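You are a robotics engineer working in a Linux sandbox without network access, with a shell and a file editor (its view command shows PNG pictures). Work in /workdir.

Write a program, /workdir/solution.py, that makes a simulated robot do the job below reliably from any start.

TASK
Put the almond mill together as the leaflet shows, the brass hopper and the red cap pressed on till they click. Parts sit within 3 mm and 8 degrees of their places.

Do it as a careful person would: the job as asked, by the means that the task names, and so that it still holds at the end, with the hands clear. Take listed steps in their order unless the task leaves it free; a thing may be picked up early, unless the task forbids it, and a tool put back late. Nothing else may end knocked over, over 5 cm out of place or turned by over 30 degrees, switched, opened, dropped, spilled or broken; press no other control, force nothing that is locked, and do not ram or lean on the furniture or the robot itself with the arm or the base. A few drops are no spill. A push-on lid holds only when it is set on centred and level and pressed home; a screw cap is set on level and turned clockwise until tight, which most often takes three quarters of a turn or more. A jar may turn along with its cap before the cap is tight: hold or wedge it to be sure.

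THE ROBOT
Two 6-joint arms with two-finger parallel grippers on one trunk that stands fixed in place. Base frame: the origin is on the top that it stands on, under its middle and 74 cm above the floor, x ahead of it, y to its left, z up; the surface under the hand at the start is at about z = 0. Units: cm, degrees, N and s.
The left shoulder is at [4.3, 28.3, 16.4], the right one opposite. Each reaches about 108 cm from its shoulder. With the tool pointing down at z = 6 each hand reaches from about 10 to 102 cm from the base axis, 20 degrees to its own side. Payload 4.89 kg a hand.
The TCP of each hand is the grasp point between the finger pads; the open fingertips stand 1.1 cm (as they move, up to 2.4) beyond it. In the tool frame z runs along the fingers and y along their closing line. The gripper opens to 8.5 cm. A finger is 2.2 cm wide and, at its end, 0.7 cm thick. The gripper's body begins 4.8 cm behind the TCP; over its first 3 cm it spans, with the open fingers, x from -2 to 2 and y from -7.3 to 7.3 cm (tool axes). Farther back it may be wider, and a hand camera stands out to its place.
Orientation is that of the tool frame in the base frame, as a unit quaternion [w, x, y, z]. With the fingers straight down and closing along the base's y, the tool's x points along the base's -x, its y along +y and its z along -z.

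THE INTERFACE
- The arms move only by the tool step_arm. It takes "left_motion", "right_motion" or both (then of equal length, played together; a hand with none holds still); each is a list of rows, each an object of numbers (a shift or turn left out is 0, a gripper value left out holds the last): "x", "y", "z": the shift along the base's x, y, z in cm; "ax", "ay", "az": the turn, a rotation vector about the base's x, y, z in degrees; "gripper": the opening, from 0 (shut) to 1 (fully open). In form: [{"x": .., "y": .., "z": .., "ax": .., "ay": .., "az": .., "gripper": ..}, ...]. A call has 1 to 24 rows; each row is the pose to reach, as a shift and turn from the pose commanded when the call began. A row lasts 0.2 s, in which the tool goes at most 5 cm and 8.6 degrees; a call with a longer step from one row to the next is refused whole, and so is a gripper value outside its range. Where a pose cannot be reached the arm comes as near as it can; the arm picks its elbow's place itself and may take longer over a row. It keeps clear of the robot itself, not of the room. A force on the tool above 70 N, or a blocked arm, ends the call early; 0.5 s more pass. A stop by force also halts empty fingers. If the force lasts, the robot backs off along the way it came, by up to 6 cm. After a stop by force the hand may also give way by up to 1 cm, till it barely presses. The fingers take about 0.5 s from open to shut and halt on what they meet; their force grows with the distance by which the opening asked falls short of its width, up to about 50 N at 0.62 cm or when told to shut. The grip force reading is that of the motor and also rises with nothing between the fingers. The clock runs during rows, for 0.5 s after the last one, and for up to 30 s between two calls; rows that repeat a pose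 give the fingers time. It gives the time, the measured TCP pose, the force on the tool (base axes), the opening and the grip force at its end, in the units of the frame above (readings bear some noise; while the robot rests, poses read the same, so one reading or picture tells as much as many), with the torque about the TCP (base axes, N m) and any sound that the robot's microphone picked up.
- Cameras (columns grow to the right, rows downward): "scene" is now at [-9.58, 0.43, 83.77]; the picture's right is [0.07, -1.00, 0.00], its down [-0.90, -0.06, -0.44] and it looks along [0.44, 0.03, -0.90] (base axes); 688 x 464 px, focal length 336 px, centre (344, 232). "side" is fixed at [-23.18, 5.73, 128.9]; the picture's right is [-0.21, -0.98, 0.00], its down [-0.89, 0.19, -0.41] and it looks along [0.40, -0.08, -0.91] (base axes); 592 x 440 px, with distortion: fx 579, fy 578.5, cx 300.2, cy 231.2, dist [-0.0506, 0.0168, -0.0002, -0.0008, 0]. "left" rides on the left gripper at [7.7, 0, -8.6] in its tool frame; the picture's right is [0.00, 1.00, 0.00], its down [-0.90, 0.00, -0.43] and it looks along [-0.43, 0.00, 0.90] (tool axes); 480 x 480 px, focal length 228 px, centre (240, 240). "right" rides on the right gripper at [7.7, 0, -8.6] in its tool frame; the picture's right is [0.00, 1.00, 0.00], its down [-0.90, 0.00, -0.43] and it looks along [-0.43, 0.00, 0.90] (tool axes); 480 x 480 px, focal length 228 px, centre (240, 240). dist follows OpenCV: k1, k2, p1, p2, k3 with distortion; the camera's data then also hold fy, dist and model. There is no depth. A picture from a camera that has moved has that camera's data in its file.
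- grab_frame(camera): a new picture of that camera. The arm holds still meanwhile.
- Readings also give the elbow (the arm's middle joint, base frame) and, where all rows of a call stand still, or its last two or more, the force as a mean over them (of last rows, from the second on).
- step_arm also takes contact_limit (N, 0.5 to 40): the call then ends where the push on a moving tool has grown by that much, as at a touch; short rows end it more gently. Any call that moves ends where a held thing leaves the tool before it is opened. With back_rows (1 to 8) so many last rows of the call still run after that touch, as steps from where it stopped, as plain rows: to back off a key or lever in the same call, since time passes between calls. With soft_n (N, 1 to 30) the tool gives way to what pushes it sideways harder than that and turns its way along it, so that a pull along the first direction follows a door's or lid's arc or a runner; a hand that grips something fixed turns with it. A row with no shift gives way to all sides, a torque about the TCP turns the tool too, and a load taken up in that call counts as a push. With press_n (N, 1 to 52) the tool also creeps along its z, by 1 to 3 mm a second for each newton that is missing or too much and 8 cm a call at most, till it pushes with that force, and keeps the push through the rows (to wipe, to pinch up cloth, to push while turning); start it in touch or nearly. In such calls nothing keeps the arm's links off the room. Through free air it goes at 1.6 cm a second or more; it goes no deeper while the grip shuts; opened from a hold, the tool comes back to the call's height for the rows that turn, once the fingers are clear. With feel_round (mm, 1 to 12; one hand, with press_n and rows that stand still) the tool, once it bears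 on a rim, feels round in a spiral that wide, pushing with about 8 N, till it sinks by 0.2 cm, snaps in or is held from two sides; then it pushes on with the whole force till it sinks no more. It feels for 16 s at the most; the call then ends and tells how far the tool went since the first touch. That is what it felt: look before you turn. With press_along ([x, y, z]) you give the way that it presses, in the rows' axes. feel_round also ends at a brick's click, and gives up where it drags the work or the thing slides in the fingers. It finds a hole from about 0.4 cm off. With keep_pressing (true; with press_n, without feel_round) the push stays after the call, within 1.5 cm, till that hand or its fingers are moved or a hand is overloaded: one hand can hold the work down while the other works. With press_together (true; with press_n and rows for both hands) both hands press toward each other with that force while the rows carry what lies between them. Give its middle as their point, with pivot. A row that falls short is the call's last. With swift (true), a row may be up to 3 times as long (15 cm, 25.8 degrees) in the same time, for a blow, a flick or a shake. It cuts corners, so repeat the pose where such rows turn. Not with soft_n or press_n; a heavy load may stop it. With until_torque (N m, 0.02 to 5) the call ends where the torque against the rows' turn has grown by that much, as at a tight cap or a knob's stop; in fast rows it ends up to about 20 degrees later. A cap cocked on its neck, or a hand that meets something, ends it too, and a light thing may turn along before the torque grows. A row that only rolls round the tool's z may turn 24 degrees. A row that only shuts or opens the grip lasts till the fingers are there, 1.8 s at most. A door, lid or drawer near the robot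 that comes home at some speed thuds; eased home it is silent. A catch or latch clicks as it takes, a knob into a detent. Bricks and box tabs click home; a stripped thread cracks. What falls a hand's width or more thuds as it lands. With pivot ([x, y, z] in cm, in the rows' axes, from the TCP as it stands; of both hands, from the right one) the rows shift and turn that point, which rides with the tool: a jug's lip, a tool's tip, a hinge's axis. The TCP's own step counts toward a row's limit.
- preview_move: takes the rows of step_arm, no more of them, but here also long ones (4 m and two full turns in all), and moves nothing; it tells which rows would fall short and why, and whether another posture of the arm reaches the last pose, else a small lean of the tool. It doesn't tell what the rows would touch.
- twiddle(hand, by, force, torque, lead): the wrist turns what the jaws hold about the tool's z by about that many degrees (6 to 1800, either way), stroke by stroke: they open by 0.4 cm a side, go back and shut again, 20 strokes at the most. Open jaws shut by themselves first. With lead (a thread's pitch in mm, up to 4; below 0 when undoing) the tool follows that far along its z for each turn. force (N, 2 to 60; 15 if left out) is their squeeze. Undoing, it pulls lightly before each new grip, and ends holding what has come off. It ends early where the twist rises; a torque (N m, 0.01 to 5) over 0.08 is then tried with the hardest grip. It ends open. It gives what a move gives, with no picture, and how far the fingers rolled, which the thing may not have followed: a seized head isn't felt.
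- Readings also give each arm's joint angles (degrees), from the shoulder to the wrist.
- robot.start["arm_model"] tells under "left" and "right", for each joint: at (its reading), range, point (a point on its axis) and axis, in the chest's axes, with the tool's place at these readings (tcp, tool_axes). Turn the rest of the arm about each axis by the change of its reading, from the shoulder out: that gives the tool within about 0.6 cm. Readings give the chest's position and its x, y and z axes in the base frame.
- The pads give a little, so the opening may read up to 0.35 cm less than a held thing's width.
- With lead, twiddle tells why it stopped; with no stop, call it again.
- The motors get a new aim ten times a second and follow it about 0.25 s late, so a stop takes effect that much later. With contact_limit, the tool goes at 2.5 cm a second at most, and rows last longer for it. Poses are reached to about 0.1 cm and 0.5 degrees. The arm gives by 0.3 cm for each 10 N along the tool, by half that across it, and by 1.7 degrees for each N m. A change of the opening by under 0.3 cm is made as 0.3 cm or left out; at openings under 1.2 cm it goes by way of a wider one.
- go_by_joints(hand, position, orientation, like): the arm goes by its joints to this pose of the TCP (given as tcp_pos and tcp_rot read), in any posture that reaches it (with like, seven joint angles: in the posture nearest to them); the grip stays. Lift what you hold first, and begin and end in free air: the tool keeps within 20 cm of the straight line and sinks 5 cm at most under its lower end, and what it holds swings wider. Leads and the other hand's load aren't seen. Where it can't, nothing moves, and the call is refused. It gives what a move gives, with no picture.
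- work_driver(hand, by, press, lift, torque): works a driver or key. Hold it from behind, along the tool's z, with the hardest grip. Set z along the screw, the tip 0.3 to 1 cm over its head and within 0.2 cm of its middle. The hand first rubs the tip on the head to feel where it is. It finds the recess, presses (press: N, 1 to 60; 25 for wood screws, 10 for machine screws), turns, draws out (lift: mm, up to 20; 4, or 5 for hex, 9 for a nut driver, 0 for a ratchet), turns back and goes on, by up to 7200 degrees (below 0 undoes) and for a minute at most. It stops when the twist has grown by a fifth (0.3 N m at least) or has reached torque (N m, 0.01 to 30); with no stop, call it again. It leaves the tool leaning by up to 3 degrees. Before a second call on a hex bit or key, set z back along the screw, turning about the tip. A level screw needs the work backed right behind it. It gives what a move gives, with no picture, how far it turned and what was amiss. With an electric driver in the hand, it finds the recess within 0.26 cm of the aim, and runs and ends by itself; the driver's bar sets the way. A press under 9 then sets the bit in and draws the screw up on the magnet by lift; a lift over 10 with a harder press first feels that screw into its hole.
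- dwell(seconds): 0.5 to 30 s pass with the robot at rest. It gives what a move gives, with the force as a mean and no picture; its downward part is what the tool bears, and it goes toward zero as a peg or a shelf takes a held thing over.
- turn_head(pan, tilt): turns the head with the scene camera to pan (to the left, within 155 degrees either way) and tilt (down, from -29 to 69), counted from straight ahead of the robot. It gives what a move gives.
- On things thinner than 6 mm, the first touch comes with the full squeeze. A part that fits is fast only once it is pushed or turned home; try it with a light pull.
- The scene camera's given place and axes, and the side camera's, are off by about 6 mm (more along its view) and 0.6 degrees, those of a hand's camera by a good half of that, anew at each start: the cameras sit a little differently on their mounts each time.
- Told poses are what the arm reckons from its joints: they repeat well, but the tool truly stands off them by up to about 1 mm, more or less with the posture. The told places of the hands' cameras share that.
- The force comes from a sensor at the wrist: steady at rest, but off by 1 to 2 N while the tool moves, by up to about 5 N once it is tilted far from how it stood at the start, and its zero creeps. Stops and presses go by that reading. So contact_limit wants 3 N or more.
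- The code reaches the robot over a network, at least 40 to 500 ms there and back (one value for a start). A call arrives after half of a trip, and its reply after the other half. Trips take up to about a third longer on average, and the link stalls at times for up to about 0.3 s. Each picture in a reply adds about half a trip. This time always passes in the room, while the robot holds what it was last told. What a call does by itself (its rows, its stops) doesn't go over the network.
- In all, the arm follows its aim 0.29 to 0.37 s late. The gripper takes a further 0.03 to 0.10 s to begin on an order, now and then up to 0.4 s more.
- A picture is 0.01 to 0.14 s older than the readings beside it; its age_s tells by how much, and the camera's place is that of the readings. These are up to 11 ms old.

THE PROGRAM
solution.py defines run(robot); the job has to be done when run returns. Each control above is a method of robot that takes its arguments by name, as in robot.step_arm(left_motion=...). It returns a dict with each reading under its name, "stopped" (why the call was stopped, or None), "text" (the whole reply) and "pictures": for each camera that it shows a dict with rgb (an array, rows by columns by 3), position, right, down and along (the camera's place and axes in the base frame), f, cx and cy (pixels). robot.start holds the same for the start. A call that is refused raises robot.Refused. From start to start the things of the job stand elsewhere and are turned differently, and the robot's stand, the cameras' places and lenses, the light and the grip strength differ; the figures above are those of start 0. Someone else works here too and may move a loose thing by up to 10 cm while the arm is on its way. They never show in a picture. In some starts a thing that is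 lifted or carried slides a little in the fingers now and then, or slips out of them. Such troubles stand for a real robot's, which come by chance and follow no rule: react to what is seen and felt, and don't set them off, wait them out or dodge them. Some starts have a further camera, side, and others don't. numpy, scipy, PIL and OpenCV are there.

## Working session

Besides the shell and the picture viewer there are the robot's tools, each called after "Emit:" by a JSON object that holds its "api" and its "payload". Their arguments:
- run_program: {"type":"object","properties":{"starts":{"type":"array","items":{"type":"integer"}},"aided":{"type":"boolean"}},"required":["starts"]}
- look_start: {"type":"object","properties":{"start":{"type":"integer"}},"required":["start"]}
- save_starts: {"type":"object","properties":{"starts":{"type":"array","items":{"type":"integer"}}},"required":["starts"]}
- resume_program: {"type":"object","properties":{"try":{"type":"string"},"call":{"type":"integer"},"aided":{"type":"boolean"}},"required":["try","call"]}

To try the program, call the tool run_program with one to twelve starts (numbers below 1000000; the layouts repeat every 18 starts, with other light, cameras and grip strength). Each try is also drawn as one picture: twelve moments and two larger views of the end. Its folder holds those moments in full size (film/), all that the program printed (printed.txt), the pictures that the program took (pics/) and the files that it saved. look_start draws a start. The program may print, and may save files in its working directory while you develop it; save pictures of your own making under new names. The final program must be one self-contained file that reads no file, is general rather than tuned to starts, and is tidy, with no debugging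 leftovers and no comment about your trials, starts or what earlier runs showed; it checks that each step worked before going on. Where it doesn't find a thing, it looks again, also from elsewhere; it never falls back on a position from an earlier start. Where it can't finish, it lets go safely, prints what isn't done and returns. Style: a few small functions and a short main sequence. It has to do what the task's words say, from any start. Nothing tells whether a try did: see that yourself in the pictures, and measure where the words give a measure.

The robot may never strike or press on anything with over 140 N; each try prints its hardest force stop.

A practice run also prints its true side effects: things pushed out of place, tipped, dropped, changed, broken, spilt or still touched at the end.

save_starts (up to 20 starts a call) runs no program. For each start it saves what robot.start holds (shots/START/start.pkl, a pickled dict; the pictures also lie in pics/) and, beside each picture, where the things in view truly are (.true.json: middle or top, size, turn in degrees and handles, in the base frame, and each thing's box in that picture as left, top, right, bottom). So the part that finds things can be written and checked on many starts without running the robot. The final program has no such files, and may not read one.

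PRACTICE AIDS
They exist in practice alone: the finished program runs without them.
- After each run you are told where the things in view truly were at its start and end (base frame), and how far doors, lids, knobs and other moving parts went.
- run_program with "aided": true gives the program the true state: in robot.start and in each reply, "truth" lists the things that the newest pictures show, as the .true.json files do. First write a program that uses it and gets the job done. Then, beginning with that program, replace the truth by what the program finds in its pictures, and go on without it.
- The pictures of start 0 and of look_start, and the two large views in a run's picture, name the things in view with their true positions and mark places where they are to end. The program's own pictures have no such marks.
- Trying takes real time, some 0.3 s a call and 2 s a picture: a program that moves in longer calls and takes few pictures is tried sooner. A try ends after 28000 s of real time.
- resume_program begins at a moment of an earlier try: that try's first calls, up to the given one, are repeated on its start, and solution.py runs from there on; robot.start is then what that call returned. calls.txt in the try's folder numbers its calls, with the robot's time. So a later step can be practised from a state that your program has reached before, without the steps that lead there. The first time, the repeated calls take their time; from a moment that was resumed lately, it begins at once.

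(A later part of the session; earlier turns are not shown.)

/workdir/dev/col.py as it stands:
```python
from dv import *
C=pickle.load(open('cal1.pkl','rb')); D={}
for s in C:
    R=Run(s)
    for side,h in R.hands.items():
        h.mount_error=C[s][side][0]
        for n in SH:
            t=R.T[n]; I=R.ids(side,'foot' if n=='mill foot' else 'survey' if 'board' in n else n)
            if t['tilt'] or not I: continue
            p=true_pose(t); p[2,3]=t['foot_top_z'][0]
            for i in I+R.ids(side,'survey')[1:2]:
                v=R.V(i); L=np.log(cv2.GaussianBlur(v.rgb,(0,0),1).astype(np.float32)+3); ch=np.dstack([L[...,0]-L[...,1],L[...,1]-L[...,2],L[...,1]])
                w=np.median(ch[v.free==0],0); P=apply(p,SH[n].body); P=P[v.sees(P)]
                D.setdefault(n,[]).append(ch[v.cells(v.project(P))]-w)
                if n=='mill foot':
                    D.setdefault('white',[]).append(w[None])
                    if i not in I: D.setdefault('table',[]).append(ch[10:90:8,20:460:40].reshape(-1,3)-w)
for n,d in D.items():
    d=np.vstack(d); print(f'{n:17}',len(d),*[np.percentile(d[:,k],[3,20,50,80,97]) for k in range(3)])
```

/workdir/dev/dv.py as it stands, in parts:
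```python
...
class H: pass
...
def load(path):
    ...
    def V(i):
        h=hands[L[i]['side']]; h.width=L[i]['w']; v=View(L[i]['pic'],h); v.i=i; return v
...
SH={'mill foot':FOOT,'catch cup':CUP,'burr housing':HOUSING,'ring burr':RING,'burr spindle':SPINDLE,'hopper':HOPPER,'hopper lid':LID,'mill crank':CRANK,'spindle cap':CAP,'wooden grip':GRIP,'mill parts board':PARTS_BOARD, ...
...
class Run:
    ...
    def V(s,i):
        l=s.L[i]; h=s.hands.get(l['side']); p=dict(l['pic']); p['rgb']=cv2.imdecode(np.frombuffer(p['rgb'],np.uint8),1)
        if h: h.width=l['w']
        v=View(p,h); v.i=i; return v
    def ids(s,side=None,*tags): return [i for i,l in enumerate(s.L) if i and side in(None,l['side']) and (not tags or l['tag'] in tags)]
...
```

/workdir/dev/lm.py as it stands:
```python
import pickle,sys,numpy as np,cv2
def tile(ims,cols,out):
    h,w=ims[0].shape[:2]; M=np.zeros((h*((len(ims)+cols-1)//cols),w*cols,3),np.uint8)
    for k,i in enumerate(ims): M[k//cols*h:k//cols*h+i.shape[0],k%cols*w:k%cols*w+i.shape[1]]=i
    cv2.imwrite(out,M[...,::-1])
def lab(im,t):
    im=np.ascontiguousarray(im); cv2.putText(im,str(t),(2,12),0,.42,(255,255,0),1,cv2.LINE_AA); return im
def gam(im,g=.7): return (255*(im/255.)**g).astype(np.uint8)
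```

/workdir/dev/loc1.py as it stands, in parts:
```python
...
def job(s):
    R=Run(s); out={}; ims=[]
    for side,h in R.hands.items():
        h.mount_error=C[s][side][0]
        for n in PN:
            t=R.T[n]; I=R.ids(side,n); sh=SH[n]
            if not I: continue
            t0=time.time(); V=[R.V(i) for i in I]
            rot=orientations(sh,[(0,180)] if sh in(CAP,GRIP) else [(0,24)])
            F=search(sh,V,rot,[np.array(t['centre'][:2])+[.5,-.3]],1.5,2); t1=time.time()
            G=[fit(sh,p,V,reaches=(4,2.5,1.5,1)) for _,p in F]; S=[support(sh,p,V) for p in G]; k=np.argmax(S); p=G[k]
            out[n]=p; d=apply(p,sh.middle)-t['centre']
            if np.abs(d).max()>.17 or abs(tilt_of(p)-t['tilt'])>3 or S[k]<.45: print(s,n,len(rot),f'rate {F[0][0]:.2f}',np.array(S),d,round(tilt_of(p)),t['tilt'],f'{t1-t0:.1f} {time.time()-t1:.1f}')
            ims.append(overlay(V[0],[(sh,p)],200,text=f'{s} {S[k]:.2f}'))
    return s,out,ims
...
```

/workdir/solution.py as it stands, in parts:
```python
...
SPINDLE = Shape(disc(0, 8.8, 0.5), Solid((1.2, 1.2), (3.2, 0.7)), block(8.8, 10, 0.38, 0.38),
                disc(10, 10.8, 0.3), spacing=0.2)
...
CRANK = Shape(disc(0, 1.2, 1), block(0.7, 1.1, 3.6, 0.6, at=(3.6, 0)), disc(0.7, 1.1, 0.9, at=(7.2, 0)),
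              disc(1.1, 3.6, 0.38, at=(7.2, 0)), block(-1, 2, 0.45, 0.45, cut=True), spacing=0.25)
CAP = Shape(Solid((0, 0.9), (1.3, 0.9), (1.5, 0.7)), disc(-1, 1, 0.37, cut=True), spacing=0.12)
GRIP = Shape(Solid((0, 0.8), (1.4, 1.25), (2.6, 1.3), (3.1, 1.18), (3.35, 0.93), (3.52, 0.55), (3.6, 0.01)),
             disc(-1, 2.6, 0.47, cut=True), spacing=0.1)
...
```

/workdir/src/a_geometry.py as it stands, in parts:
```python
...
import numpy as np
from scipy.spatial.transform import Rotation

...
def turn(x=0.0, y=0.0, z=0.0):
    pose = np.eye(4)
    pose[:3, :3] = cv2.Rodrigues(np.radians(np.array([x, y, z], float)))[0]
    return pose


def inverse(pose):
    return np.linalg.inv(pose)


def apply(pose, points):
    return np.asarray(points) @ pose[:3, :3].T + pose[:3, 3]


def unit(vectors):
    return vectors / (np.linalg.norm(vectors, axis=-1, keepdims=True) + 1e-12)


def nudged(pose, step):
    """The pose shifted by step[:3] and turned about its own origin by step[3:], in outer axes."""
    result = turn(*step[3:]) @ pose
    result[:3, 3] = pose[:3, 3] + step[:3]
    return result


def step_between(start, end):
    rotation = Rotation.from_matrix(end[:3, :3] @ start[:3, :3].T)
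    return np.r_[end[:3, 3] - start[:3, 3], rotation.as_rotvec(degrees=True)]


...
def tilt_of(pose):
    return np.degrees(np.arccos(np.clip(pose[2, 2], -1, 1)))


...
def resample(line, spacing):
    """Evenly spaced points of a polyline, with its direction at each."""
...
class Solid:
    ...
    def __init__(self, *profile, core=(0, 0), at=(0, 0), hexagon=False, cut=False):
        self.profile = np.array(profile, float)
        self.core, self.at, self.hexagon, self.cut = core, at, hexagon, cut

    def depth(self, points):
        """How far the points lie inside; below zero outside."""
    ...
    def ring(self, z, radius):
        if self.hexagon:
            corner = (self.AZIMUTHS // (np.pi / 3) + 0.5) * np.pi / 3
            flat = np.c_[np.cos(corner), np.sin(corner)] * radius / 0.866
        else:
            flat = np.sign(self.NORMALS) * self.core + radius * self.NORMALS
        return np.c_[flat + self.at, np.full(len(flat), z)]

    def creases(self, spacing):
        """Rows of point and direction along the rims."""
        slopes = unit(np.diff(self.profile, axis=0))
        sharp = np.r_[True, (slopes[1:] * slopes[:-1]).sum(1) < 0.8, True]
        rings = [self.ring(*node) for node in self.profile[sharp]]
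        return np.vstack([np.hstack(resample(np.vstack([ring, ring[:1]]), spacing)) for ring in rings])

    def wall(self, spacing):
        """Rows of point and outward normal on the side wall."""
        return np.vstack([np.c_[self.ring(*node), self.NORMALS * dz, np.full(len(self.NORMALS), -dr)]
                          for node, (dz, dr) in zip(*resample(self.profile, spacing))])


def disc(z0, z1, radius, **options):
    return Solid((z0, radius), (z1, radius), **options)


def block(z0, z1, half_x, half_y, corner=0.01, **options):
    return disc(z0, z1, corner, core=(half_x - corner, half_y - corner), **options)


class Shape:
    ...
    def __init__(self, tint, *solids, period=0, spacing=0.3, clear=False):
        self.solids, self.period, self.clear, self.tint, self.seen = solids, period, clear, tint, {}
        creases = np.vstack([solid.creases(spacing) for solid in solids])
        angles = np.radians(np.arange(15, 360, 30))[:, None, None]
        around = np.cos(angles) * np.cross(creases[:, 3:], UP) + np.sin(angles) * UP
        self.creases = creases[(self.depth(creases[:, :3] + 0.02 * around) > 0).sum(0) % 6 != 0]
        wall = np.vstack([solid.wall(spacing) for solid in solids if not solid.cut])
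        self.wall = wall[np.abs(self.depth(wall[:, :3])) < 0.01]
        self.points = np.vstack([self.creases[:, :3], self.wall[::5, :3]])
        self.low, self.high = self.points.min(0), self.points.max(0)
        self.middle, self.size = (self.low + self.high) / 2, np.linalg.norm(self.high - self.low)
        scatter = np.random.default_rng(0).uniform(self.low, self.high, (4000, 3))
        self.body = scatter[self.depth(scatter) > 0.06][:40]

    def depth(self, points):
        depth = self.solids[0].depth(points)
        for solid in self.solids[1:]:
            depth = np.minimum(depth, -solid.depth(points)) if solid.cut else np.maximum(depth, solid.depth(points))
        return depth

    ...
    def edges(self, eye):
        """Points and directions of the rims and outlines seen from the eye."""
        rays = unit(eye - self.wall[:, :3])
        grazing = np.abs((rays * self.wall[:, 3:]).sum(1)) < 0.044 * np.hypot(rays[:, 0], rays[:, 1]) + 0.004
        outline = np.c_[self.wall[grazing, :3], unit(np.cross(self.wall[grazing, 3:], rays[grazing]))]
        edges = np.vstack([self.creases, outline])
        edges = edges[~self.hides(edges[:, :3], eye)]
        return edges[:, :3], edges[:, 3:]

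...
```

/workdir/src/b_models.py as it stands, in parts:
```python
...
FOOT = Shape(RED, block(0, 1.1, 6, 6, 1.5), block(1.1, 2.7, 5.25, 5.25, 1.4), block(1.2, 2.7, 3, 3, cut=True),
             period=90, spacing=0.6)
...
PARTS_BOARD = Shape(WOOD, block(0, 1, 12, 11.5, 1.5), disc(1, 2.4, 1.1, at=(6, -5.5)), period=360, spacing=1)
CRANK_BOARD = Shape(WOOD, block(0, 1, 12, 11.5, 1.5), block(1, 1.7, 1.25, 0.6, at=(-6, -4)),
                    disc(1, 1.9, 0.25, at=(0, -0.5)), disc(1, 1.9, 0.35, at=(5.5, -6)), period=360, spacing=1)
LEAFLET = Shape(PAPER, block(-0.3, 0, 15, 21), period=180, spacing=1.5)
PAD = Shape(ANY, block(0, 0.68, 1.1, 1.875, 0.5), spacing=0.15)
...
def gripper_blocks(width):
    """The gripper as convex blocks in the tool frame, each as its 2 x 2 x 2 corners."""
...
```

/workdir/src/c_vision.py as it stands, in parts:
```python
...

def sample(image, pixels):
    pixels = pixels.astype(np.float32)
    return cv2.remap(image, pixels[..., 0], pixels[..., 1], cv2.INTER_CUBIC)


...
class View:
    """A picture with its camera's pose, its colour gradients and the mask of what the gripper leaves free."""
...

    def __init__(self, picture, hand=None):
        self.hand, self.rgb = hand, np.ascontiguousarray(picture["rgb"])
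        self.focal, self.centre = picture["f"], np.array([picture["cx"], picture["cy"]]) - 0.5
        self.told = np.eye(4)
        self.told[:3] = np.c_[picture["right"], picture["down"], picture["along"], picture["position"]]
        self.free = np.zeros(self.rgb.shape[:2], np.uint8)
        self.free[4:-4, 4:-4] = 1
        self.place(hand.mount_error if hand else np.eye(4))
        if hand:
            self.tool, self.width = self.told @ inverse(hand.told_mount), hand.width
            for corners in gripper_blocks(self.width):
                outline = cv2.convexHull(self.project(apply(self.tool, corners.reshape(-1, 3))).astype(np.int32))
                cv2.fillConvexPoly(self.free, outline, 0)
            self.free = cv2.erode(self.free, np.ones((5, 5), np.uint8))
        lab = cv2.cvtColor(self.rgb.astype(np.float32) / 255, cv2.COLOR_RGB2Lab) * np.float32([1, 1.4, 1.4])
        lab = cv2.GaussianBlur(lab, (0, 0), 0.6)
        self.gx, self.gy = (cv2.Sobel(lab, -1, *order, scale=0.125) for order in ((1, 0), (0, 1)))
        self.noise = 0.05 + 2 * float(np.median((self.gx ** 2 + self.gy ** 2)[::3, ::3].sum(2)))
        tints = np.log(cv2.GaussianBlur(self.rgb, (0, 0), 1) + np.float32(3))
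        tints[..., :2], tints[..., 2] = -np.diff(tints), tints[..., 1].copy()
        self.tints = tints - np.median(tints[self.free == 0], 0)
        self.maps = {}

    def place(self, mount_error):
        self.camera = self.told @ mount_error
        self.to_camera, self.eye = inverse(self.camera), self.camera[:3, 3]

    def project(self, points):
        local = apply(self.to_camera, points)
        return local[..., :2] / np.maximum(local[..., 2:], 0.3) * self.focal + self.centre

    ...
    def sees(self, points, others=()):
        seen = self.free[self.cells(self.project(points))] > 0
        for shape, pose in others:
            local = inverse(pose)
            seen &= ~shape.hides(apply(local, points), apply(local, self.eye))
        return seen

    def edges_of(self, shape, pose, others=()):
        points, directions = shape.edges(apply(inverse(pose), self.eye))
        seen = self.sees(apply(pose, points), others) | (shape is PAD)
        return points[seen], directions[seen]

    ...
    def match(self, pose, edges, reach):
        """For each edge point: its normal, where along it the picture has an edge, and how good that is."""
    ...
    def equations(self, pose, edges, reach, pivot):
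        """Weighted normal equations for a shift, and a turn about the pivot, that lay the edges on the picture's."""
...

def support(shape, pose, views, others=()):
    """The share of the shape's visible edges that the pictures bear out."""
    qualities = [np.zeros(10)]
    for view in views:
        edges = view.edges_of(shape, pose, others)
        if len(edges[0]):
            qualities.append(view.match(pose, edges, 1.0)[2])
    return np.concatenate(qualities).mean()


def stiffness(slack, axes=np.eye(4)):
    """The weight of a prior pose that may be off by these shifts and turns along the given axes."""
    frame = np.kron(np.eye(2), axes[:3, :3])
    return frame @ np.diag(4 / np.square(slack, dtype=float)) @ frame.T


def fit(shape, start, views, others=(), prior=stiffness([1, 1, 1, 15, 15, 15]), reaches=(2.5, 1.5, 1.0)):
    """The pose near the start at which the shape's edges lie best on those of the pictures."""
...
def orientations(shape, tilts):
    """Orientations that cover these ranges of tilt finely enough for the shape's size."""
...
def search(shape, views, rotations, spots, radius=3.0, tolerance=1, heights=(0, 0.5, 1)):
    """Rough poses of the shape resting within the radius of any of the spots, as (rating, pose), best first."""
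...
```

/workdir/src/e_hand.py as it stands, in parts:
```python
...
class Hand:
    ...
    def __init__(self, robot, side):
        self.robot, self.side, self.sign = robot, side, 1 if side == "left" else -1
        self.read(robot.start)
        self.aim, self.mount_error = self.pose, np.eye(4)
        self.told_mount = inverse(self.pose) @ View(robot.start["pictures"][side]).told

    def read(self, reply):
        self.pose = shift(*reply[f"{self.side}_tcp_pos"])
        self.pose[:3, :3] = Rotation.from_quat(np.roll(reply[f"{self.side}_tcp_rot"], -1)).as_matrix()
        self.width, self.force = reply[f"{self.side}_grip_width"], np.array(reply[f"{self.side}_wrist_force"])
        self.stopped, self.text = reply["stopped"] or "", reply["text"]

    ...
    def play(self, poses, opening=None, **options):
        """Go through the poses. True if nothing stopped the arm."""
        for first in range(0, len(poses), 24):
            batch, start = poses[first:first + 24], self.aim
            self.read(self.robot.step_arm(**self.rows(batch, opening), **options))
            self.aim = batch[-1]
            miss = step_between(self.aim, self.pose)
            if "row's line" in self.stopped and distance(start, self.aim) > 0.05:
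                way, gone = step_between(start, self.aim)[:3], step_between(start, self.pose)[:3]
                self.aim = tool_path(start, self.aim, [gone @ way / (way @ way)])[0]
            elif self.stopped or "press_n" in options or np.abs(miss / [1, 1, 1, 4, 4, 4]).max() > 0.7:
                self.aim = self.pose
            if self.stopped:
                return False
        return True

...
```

```bash
cd /workdir && python3 - <<'E'
p='src/a_geometry.py'; s=open(p).read()
a=s.index('    def creases(self, spacing)'); b=s.index('def disc(')
s=s[:a]+'''    def creases(self, spacing):
        """Rows of point and direction along the rims."""
        sharp = np.r_[True, (self.slopes[1:] * self.slopes[:-1]).sum(1) < 0.8, True]
        rings = [self.ring(*node) for node in self.profile[sharp]]
        return np.vstack([np.hstack(resample(np.vstack([ring, ring[:1]]), spacing)) for ring in rings])

    def seams(self, spacing):
        """Rows of a point on the side wall and the outward normals of the two facets that meet there."""
        def normals(slope, aside=0.0):
            angles = self.AZIMUTHS + np.radians(aside)
            return np.c_[np.cos(angles) * slope[0], np.sin(angles) * slope[0], np.full(len(angles), -slope[1])]

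        upright = [np.c_[self.ring(*node), normals(slope, -2.5), normals(slope, 2.5)]
                   for node, slope in zip(*resample(self.profile, spacing))]
        level = [np.c_[self.ring(*node), normals(below), normals(above)]
                 for node, below, above in zip(self.profile[1:], self.slopes, self.slopes[1:]) if below @ above >= 0.8]
        return np.vstack(upright + level)


'''+s[b:]
s=s.replace('''        self.profile = np.array(profile, float)
''','''        self.profile = np.array(profile, float)
        self.slopes = unit(np.diff(self.profile, axis=0))
''')
s=s.replace('''        wall = np.vstack([solid.wall(spacing) for solid in solids if not solid.cut])
        self.wall = wall[np.abs(self.depth(wall[:, :3])) < 0.01]
        self.points = np.vstack([self.creases[:, :3], self.wall[::5, :3]])''','''        seams = np.vstack([solid.seams(spacing) for solid in solids if not solid.cut])
        self.seams = seams[np.abs(self.depth(seams[:, :3])) < 0.01].reshape(-1, 3, 3).swapaxes(0, 1)
        self.points = np.vstack([self.creases[:, :3], self.seams[0, ::5]])''')
s=s.replace('''        rays = unit(eye - self.wall[:, :3])
        grazing = np.abs((rays * self.wall[:, 3:]).sum(1)) < 0.044 * np.hypot(rays[:, 0], rays[:, 1]) + 0.004
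        outline = np.c_[self.wall[grazing, :3], unit(np.cross(self.wall[grazing, 3:], rays[grazing]))]
        edges = np.vstack([self.creases, outline])''','''        points, one, other = self.seams
        outline = ((eye - points) * one).sum(1) * ((eye - points) * other).sum(1) < 0
        edges = np.vstack([self.creases, np.c_[points[outline], unit(np.cross(one[outline], other[outline]))]])''')
open(p,'w').write(s)
E
cd dev && sed -i 's/>.17 or/>.25 or/; s/S\[k\]<.45/S[k]<.36/' loc1.py && time OMP_NUM_THREADS=1 python3 loc1.py
```

```text
112 wooden grip 112 rate 0.64 [0.75 0.74 0.75 0.62 0.69 0.64] [ 0.05 -0.03 -0.07] 3 0 0.2 0.1
114 spindle cap 108 rate 0.72 [0.59 0.61 0.61 0.59 0.63 0.59] [-0.08  0.04 -0.03] 168 180 0.2 0.1
114 wooden grip 112 rate 0.63 [0.67 0.68 0.67 0.57 0.58 0.68] [-0.04 -0.02 -0.05] 5 0 0.2 0.1
122 wooden grip 112 rate 0.59 [0.61 0.61 0.49 0.51 0.6  0.58] [ 0.02 -0.01 -0.08] 6 0 0.2 0.1
109 wooden grip 112 rate 0.61 [0.81 0.69 0.82 0.71 0.81 0.81] [ 0.2   0.1  -0.41] 10 169 0.3 0.1
111 spindle cap 108 rate 0.70 [0.62 0.6  0.6  0.6  0.59 0.67] [-0.05  0.03 -0.06] 168 180 0.2 0.1
111 wooden grip 112 rate 0.66 [0.56 0.58 0.62 0.54 0.49 0.53] [-0.03 -0.05 -0.05] 5 0 0.2 0.1
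115 wooden grip 112 rate 0.65 [0.67 0.69 0.69 0.66 0.6  0.61] [ 0.13 -0.1  -0.02] 3 0 0.2 0.1
117 catch cup 216 rate 0.37 [0.35 0.22 0.35 0.35 0.35 0.35] [ 0.13  0.15 -0.01] 1 0 0.2 0.2
119 wooden grip 112 rate 0.62 [0.64 0.67 0.65 0.57 0.5  0.66] [ 0.07  0.03 -0.1 ] 3 0 0.2 0.1
121 spindle cap 108 rate 0.56 [0.53 0.56 0.52 0.6  0.53 0.53] [-0.03 -0.26  0.05] 78 88 0.2 0.1
121 wooden grip 112 rate 0.68 [0.78 0.79 0.78 0.82 0.78 0.56] [-0.1  -0.04  0.14] 79 84 0.2 0.1
real	0m33.934s
user	1m6.247s
sys	0m0.563s
```

View /tmp/a.png

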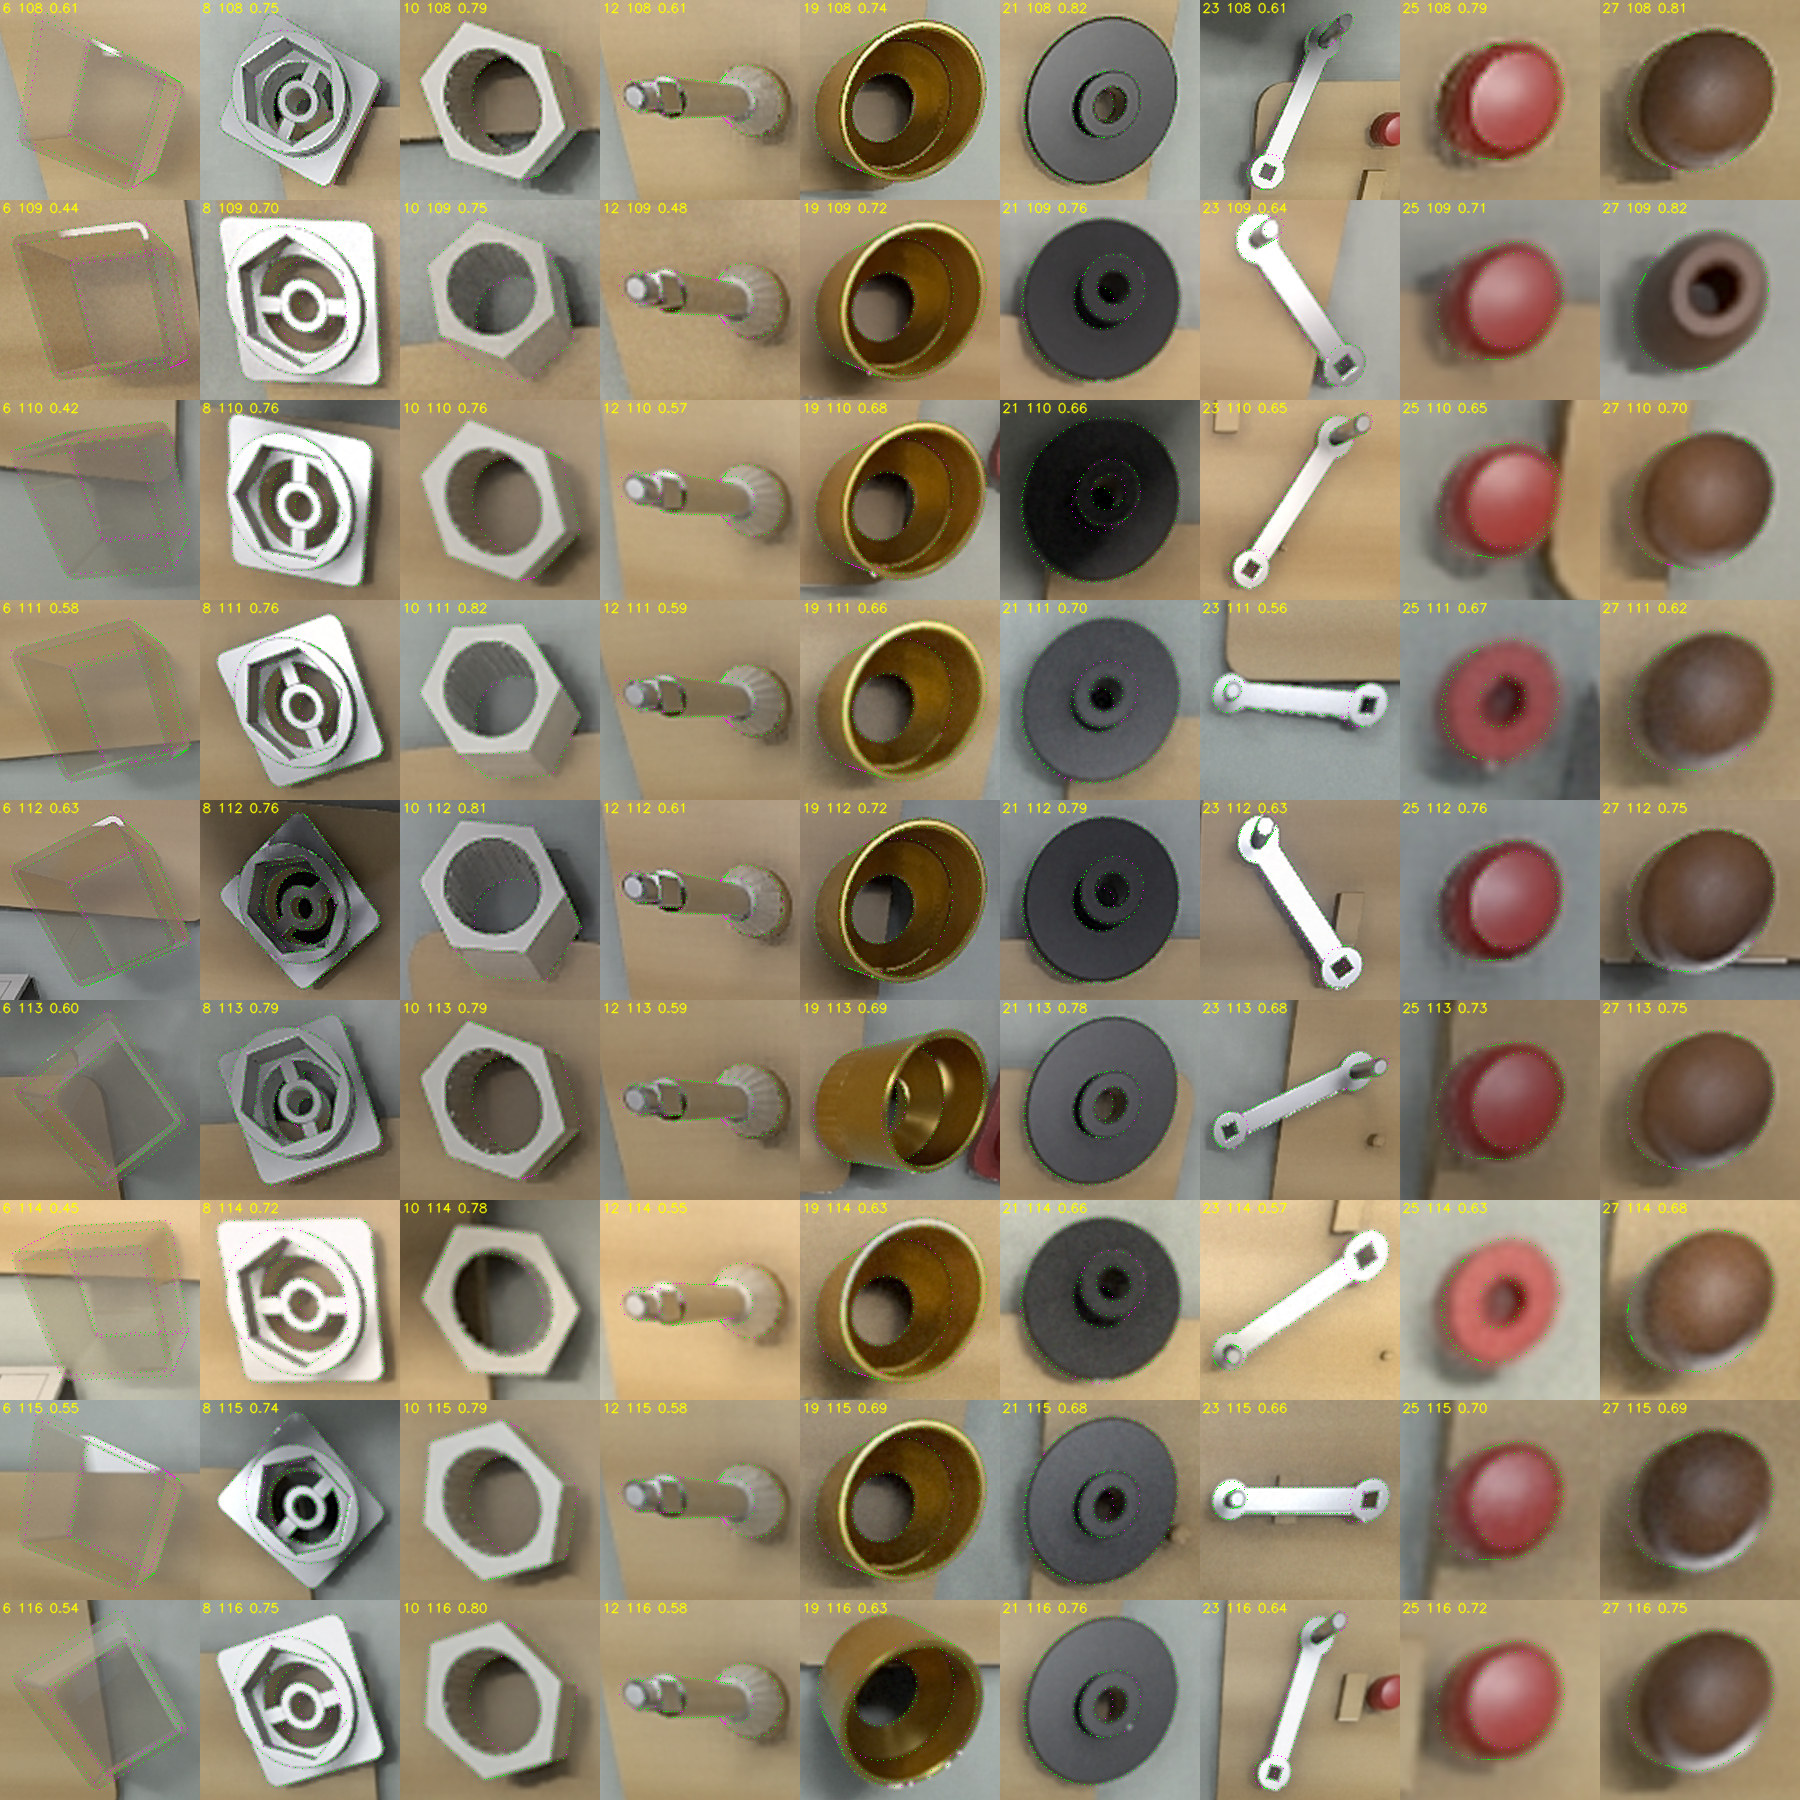

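```bash
cd /workdir && python3 - <<'E'
p='src/c_vision.py'; s=open(p).read()
a=s.index('    def __init__(self, picture, hand=None)'); b=s.index('        lab = cv2.cvtColor')
s=s[:a]+'''    def __init__(self, picture, hand):
        self.rgb, self.told = np.ascontiguousarray(picture["rgb"]), camera_pose(picture)
        self.focal, self.centre = picture["f"], np.array([picture["cx"], picture["cy"]]) - 0.5
        self.tool = self.told @ inverse(hand.told_mount)
        self.place(hand.mount)
        self.free = np.zeros(self.rgb.shape[:2], np.uint8)
        self.free[4:-4, 4:-4] = 1
        for corners in gripper_blocks(hand.width):
            outline = cv2.convexHull(self.project(apply(self.tool, corners.reshape(-1, 3))).astype(np.int32))
            cv2.fillConvexPoly(self.free, outline, 0)
        self.free = cv2.erode(self.free, np.ones((5, 5), np.uint8))
'''+s[b:]
s=s.replace("self.rgb, self.told = np.ascontiguousarray(picture[\"rgb\"]), camera_pose(picture)","self.rgb = np.ascontiguousarray(picture[\"rgb\"])").replace("self.tool = self.told @","self.tool = camera_pose(picture) @")
s=s.replace('''    def place(self, mount_error):
        self.camera = self.told @ mount_error
        self.to_camera, self.eye = inverse(self.camera), self.camera[:3, 3]''','''    def place(self, mount):
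        self.to_camera, self.eye = inverse(self.tool @ mount), (self.tool @ mount)[:3, 3]''')
s=s.replace('''def sample(image''','''def camera_pose(picture):
    return np.vstack([np.c_[picture["right"], picture["down"], picture["along"], picture["position"]], [0, 0, 0, 1]])


def sample(image''')
s=s.replace('''        seen = self.sees(apply(pose, points), others) | (shape is PAD)
        return points[seen], directions[seen]''','''        seen = np.flatnonzero(self.sees(apply(pose, points), others))
        apart = np.unique(self.project(apply(pose, points[seen])) // 1.5 @ [1, 1000], return_index=True)[1]
        return points[seen[apart]], directions[seen[apart]]''')
a=s.index('def support('); b=s.index('def stiffness')
s=s[:a]+'''def qualities(shape, pose, views, others=()):
    """How well the pictures bear out each visible edge point of the shape, from 0 to 1."""
    found = [np.zeros(6)]
    for view in views:
        edges = view.edges_of(shape, pose, others)
        if len(edges[0]):
            found.append(view.match(pose, edges, 1.0)[2])
    return np.concatenate(found)


def support(shape, pose, views, others=()):
    return qualities(shape, pose, views, others).mean()


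def evidence(shape, pose, views, others=()):
    return (qualities(shape, pose, views, others) - (0.1 if shape.clear else 0.3)).sum()


'''+s[b:]
s+='''

def calibrate(hand, views, landmarks):
    """Find together how the hand's camera sits on its mount and where the flat-lying landmarks are."""
    size, flat = 6 + 6 * len(landmarks), stiffness([3, 3, 0.02, 0.05, 0.05, 5])
    starts, priors = [hand.told_mount, *landmarks.values()], [stiffness([0.5] * 6)] + [flat] * len(landmarks)
    poses = [hand.mount] + starts[1:]
    for reach in (8, 6, 4, 2.5, 1.5, 1, 1):
        edges = [(view, index, view.edges_of(shape, poses[index]))
                 for view in views for index, shape in enumerate(landmarks, 1)]
        for _ in range(3):
            matrix = block_diag(*priors)
            side = matrix @ np.concatenate([step_between(*pair) for pair in zip(poses, starts)])
            for view, index, seen in edges:
                link = np.eye(6, size, 6 * index)
                link[:3, 6 * index + 3:][:, :3] = np.radians(np.cross(np.eye(3), view.eye - poses[index][:3, 3])).T
                link[:, :6] = -np.kron(np.eye(2), view.tool[:3, :3])
                terms = view.equations(poses[index], seen, reach, view.eye)
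                matrix, side = matrix + link.T @ terms[0] @ link, side + link.T @ terms[1]
            poses = [nudged(*pair) for pair in zip(poses, np.linalg.solve(matrix, side).reshape(-1, 6))]
            for view in views:
                view.place(poses[0])
    hand.mount = poses[0]
    return dict(zip(landmarks, poses[1:]))
'''
open(p,'w').write(s)
p='src/a_geometry.py'; s=open(p).read()
s=s.replace("from scipy.spatial","from scipy.linalg import block_diag\nfrom scipy.spatial"); open(p,'w').write(s)
p='src/e_hand.py'; s=open(p).read()
s=s.replace('''        self.aim, self.mount_error = self.pose, np.eye(4)
        self.told_mount = inverse(self.pose) @ View(robot.start["pictures"][side]).told''','''        self.aim = self.pose
        self.mount = self.told_mount = inverse(self.pose) @ camera_pose(robot.start["pictures"][side])''')
open(p,'w').write(s)
E
cd dev && sed -i 's/h.mount_error=C\[s\]\[side\]\[0\]/h.mount=h.told_mount@C[s][side][0]/' loc1.py dims.py col.py
cat > fix1.py <<'E'
from dv import *
from multiprocessing import Pool
C=pickle.load(open('cal1.pkl','rb'))
def job(s):
    R=Run(s); out={}; AV=[]; msg=''
    for side,h in R.hands.items():
        t0=time.time(); V=[R.V(i) for i in R.ids(side,'survey')]; B=PARTS_BOARD if side=='left' else CRANK_BOARD
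        F=search(FOOT,V,orientations(FOOT,[(0,0)]),itertools.product(range(16,53,6),range(-24,25,6)),3,3,(0,))
        G=search(B,V,np.array([turn(z=a) for a in range(-30,31,3)]),itertools.product(range(18,47,4),range(6*h.sign,43*h.sign,4*h.sign)),2,4,(0,))
        V+=[R.V(i) for i in R.ids(side,'foot')]; t1=time.time()
        L=calibrate(h,V,{FOOT:F[0][1],B:G[0][1]}); AV+=V
        d=step_between(h.told_mount@C[s][side][0],h.mount); out[side]=(h.mount,list(L.values()))
        msg+=f'{s} {side:5} {F[0][0]:.2f} {G[0][0]:.2f} {d} foot {L[FOOT][:2,3]-R.T["mill foot"]["centre"][:2]} sup {support(FOOT,L[FOOT],V):.2f} {support(B,L[B],V):.2f} t {t1-t0:.1f} {time.time()-t1:.1f}'+('\n' if side=='left' else '')
    t0=time.time(); F=search(LEAFLET,AV,np.array([turn(z=a)@turn(y=-60) for a in range(-24,25,3)]),itertools.product(range(44,73,4),range(-24,25,4)),2,4,(0,))
    p=fit(LEAFLET,F[0][1],AV,reaches=(5,3,2,1)); t=R.T['mill leaflet']; out['leaf']=p
    print(msg,f'| leaf {F[0][0]:.2f}',apply(p,LEAFLET.middle)-t['centre'],f'{tilt_of(p):.0f} {support(LEAFLET,p,AV):.2f} {time.time()-t0:.1f}')
    return s,out
if __name__=='__main__':
    cv2.setNumThreads(1)
    pickle.dump(dict(Pool(2).map(job,range(108,126),1)),open('fix1.pkl','wb'))
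E
time OMP_NUM_THREADS=1 python3 fix1.py
```

```text
real	0m59.216s
user	1m52.482s
sys	0m1.156s
```

```bash
cd /workdir/dev && cat > py <<'E'
#!/bin/sh
cd /workdir/dev; OMP_NUM_THREADS=1 OPENBLAS_NUM_THREADS=1 exec python3 -u "$@"
E
chmod +x py; ./py fix1.py
```

```text
108 left  0.53 0.66 [ 0.09 -0.07  0.04 -0.14 -0.09 -0.04] foot [-0.06  0.14] sup 0.76 0.79 t 2.5 0.4
108 right 0.56 0.59 [ 0.08  0.02  0.01  0.06 -0.09 -0.02] foot [ 0.02 -0.09] sup 0.80 0.75 t 2.4 0.3 | leaf 0.25 [-1.86 -0.02  0.13] 60 0.83 1.6
109 left  0.60 0.63 [ 0.06 -0.04  0.03 -0.07 -0.09  0.04] foot [-0.1  -0.05] sup 0.73 0.75 t 2.5 0.5
109 right 0.55 0.59 [ 0.07  0.07  0.01  0.08 -0.1  -0.07] foot [0.08 0.09] sup 0.75 0.71 t 2.3 0.3 | leaf 0.24 [-2.06  0.19  0.87] 62 0.60 2.0
110 left  0.55 0.60 [ 0.05  0.   -0.03 -0.01 -0.1   0.05] foot [ 0.16 -0.13] sup 0.77 0.84 t 2.1 0.4
110 right 0.50 0.60 [ 0.05  0.03  0.02  0.05 -0.09 -0.03] foot [0.06 0.09] sup 0.75 0.68 t 2.4 0.4 | leaf 0.27 [-1.92 -0.1   0.34] 60 0.77 2.1
111 left  0.53 0.62 [ 0.1  -0.07  0.01 -0.14 -0.14  0.03] foot [-0.05  0.02] sup 0.78 0.81 t 2.2 0.4
111 right 0.51 0.63 [ 0.08  0.03  0.    0.04 -0.13 -0.02] foot [-0.09 -0.06] sup 0.68 0.74 t 2.2 0.4 | leaf 0.24 [-2.12  0.04  0.26] 60 0.87 1.8
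112 left  0.50 0.56 [ 0.09 -0.08  0.01 -0.15 -0.09  0.  ] foot [-0.16  0.03] sup 0.76 0.82 t 2.2 0.3
112 right 0.53 0.50 [ 0.09  0.03  0.01  0.09 -0.11 -0.06] foot [ 0.02 -0.05] sup 0.77 0.67 t 2.1 0.3 | leaf 0.31 [-2.07  0.05  0.26] 60 0.85 1.4
113 left  0.55 0.62 [ 0.09 -0.03 -0.02 -0.1  -0.11  0.02] foot [0.03 0.06] sup 0.77 0.81 t 2.1 0.3
113 right 0.56 0.60 [ 0.14  0.09  0.01  0.18 -0.22 -0.11] foot [-0.19 -0.02] sup 0.71 0.67 t 2.3 0.3 | leaf 0.21 [-1.41  0.14  0.62] 60 0.66 2.2
114 left  0.47 0.54 [ 0.15  0.01  0.03  0.02 -0.28  0.12] foot [-0.01 -0.12] sup 0.76 0.80 t 2.2 0.4
114 right 0.55 0.53 [ 0.07 -0.01 -0.02 -0.05 -0.2  -0.1 ] foot [-0.02 -0.01] sup 0.71 0.68 t 2.2 0.3 | leaf 0.34 [-2.14 -0.1   0.39] 60 0.79 1.5
115 left  0.59 0.64 [ 0.08  0.02  0.01  0.01 -0.17  0.06] foot [-0.04 -0.08] sup 0.76 0.81 t 2.3 0.4
115 right 0.51 0.57 [ 0.05  0.08 -0.02  0.1  -0.06 -0.04] foot [ 0.1 -0.1] sup 0.69 0.72 t 2.3 0.4 | leaf 0.27 [-1.92 -0.02  0.27] 60 0.77 1.7
116 left  0.49 0.59 [ 0.05 -0.06 -0.01 -0.11 -0.07  0.03] foot [-0.13  0.07] sup 0.75 0.77 t 2.2 0.4
116 right 0.54 0.63 [ 0.1   0.06 -0.01  0.09 -0.14 -0.08] foot [ 0.05 -0.07] sup 0.71 0.74 t 2.1 0.4 | leaf 0.23 [-2.11  0.03  0.25] 60 0.78 2.0
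117 left  0.52 0.64 [ 0.11 -0.04 -0.   -0.06 -0.19  0.08] foot [0.12 0.07] sup 0.64 0.72 t 2.2 0.3
117 right 0.53 0.55 [ 0.04  0.09 -0.    0.15 -0.01 -0.06] foot [-0.07 -0.22] sup 0.78 0.71 t 2.3 0.4 | leaf 0.32 [-2.07 -0.06  0.07] 60 0.56 1.8
118 left  0.57 0.63 [ 0.07 -0.04  0.01 -0.08 -0.08  0.03] foot [ 0.02 -0.15] sup 0.77 0.80 t 2.0 0.3
118 right 0.53 0.60 [ 0.12  0.08 -0.01  0.15 -0.12  0.02] foot [-0.02  0.01] sup 0.66 0.71 t 2.1 0.4 | leaf 0.21 [9.37 2.08 1.74] 51 0.23 2.1
119 left  0.57 0.62 [ 0.1  -0.06  0.04 -0.11 -0.15  0.06] foot [-0.04 -0.06] sup 0.77 0.77 t 2.6 0.7
119 right 0.60 0.53 [ 0.01  0.04 -0.01  0.04  0.01  0.01] foot [-0.07  0.01] sup 0.70 0.70 t 2.2 0.4 | leaf 0.30 [-2.08  0.02  0.28] 60 0.82 1.7
120 left  0.60 0.63 [ 0.04 -0.06  0.01 -0.06 -0.03  0.05] foot [-0.09 -0.07] sup 0.70 0.72 t 2.1 0.3
120 right 0.62 0.55 [ 0.    0.04 -0.02  0.07  0.06  0.03] foot [-0.01  0.04] sup 0.79 0.73 t 2.3 0.4 | leaf 0.23 [-2.09 -0.04  0.29] 60 0.88 2.0
121 left  0.56 0.61 [ 0.07 -0.02  0.02 -0.04 -0.11  0.05] foot [0.02 0.12] sup 0.74 0.70 t 2.2 0.4
121 right 0.58 0.62 [ 0.11  0.03  0.02  0.06 -0.16 -0.08] foot [-0.03 -0.02] sup 0.75 0.76 t 2.2 0.4 | leaf 0.24 [-2.01  0.06  0.19] 60 0.80 1.8
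122 left  0.60 0.63 [ 0.08 -0.06 -0.   -0.08 -0.15  0.  ] foot [0.07 0.04] sup 0.68 0.76 t 2.1 0.4
122 right 0.62 0.58 [ 0.11  0.04  0.    0.07 -0.2  -0.08] foot [-0.13 -0.06] sup 0.68 0.64 t 2.1 0.4 | leaf 0.32 [-2.03  0.09  0.38] 60 0.72 1.7
123 left  0.56 0.66 [ 0.08 -0.09 -0.03 -0.1  -0.04 -0.03] foot [-0.05  0.04] sup 0.67 0.81 t 2.2 0.3
123 right 0.60 0.57 [ 0.09  0.05  0.02  0.08 -0.13 -0.07] foot [ 0.07 -0.02] sup 0.76 0.75 t 2.3 0.4 | leaf 0.23 [-2.06  0.09  0.23] 60 0.75 2.0
124 left  0.62 0.64 [ 0.03 -0.04 -0.   -0.06  0.   -0.01] foot [-0.05  0.05] sup 0.75 0.73 t 2.2 0.4
124 right 0.57 0.59 [ 0.08  0.08 -0.03  0.15 -0.08  0.  ] foot [ 0.13 -0.02] sup 0.73 0.75 t 2.2 0.4 | leaf 0.25 [ 9.85 -0.67 -0.52] 46 0.26 2.0
125 left  0.58 0.66 [ 0.07 -0.1  -0.01 -0.17 -0.03 -0.05] foot [0.12 0.09] sup 0.74 0.85 t 2.2 0.4
125 right 0.53 0.63 [ 0.08  0.05 -0.01  0.08 -0.12 -0.05] foot [-0.04  0.04] sup 0.73 0.70 t 2.2 0.4 | leaf 0.20 [-2.05  0.1   0.24] 60 0.81 2.2
```

```bash
cd /workdir/dev && cat > glo1.py <<'E'
from dv import *
from multiprocessing import Pool
C=pickle.load(open('fix1.pkl','rb'))
PN=[n for n in SH if 'board' not in n and 'foot' not in n]
def job(s):
    R=Run(s); AV=[]; msg=f'{s}'
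    for side,h in R.hands.items():
        h.mount=C[s][side][0]; AV+=[R.V(i) for i in R.ids(side,'survey')]
    for n in PN:
        sh=SH[n]; t0=time.time(); c=np.array(R.T[n]['centre'])
        rot=orientations(sh,[(0,180)] if sh in(CAP,GRIP) else [(0,0)] if sh is SPINDLE else [(0,8)] if sh is CRANK else [(0,20)])
        F=search(sh,AV,rot,itertools.product(range(12,58,6),range(-48,49,6)),3,1)
        ok=[np.linalg.norm(apply(p,sh.middle)-c)<(1.5) for _,p in F]; far=[np.linalg.norm(apply(p,sh.middle)-c)>4 for _,p in F]
        a=F[ok.index(True)][0] if any(ok) else 0; b=F[far.index(True)][0]
        msg+=f' | {n.split()[-1][:4]} {a:.2f} {b:.2f}{"!!" if a<b else "  "}'+(f'{time.time()-t0:.0f}s' if s<110 else '')
    print(msg)
if __name__=='__main__':
    cv2.setNumThreads(1)
    Pool(2).map(job,range(108,126),1)
E
time ./py glo1.py
```

```text
109 | cup 0.45 0.53!!11s | hous 0.55 0.39  15s | burr 0.63 0.43  3s | spin 0.51 0.41  1s | hopp 0.53 0.22  2s | lid 0.62 0.30  2s | cran 0.49 0.47  13s | cap 0.69 0.49  6s | grip 0.60 0.50  7s
108 | cup 0.52 0.45  11s | hous 0.27 0.39!!15s | burr 0.52 0.38  3s | spin 0.48 0.42  2s | hopp 0.68 0.17  2s | lid 0.61 0.25  2s | cran 0.38 0.47!!13s | cap 0.62 0.43  6s | grip 0.50 0.44  6s
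111 | cup 0.53 0.53   | hous 0.59 0.40   | burr 0.64 0.49   | spin 0.48 0.41   | hopp 0.68 0.21   | lid 0.60 0.38   | cran 0.41 0.48!! | cap 0.54 0.46   | grip 0.53 0.47  
110 | cup 0.54 0.48   | hous 0.58 0.40   | burr 0.66 0.50   | spin 0.49 0.40   | hopp 0.66 0.18   | lid 0.56 0.33   | cran 0.48 0.51!! | cap 0.53 0.46   | grip 0.56 0.48  
113 | cup 0.48 0.47   | hous 0.51 0.40   | burr 0.53 0.41   | spin 0.51 0.41   | hopp 0.54 0.18   | lid 0.64 0.40   | cran 0.40 0.49!! | cap 0.64 0.48   | grip 0.63 0.50  
112 | cup 0.54 0.45   | hous 0.45 0.37   | burr 0.08 0.40!! | spin 0.42 0.40   | hopp 0.57 0.17   | lid 0.14 0.24!! | cran 0.39 0.46!! | cap 0.33 0.44!! | grip 0.55 0.25  
115 | cup 0.44 0.49!! | hous 0.54 0.36   | burr 0.70 0.44   | spin 0.50 0.40   | hopp 0.54 0.21   | lid 0.55 0.47   | cran 0.60 0.46   | cap 0.61 0.45   | grip 0.60 0.45  
114 | cup 0.52 0.55!! | hous 0.46 0.39   | burr 0.67 0.45   | spin 0.48 0.40   | hopp 0.58 0.20   | lid 0.18 0.29!! | cran 0.46 0.48!! | cap 0.68 0.44   | grip 0.60 0.40  
116 | cup 0.54 0.49   | hous 0.60 0.39   | burr 0.54 0.52   | spin 0.53 0.42   | hopp 0.61 0.22   | lid 0.54 0.34   | cran 0.53 0.49   | cap 0.62 0.49   | grip 0.62 0.39  
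117 | cup 0.41 0.49!! | hous 0.52 0.38   | burr 0.64 0.48   | spin 0.43 0.39   | hopp 0.58 0.19   | lid 0.54 0.40   | cran 0.51 0.46   | cap 0.56 0.43   | grip 0.65 0.46  
118 | cup 0.47 0.50!! | hous 0.62 0.40   | burr 0.64 0.50   | spin 0.52 0.41   | hopp 0.54 0.22   | lid 0.59 0.27   | cran 0.39 0.50!! | cap 0.64 0.50   | grip 0.61 0.39  
119 | cup 0.37 0.48!! | hous 0.62 0.39   | burr 0.66 0.49   | spin 0.47 0.39   | hopp 0.60 0.18   | lid 0.49 0.31   | cran 0.50 0.48   | cap 0.18 0.45!! | grip 0.50 0.41  
120 | cup 0.40 0.45!! | hous 0.54 0.40   | burr 0.66 0.41   | spin 0.52 0.39   | hopp 0.63 0.18   | lid 0.61 0.25   | cran 0.30 0.47!! | cap 0.51 0.48   | grip 0.63 0.35  
121 | cup 0.46 0.46   | hous 0.22 0.38!! | burr 0.58 0.38   | spin 0.46 0.41   | hopp 0.71 0.21   | lid 0.65 0.25   | cran 0.42 0.48!! | cap 0.53 0.45   | grip 0.36 0.32  
122 | cup 0.28 0.57!! | hous 0.55 0.40   | burr 0.69 0.43   | spin 0.48 0.40   | hopp 0.63 0.22   | lid 0.58 0.30   | cran 0.34 0.48!! | cap 0.40 0.47!! | grip 0.56 0.48  
123 | cup 0.46 0.50!! | hous 0.52 0.38   | burr 0.67 0.46   | spin 0.52 0.40   | hopp 0.56 0.22   | lid 0.63 0.32   | cran 0.49 0.47   | cap 0.58 0.48   | grip 0.39 0.42!!
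124 | cup 0.54 0.51   | hous 0.61 0.38   | burr 0.60 0.53   | spin 0.45 0.40   | hopp 0.68 0.22   | lid 0.58 0.33   | cran 0.36 0.47!! | cap 0.69 0.48   | grip 0.52 0.36  
125 | cup 0.49 0.49   | hous 0.59 0.40   | burr 0.65 0.47   | spin 0.40 0.40   | hopp 0.61 0.21   | lid 0.53 0.37   | cran 0.45 0.52!! | cap 0.58 0.53   | grip 0.26 0.51!!
real	9m14.914s
user	17m58.596s
sys	0m0.994s
```

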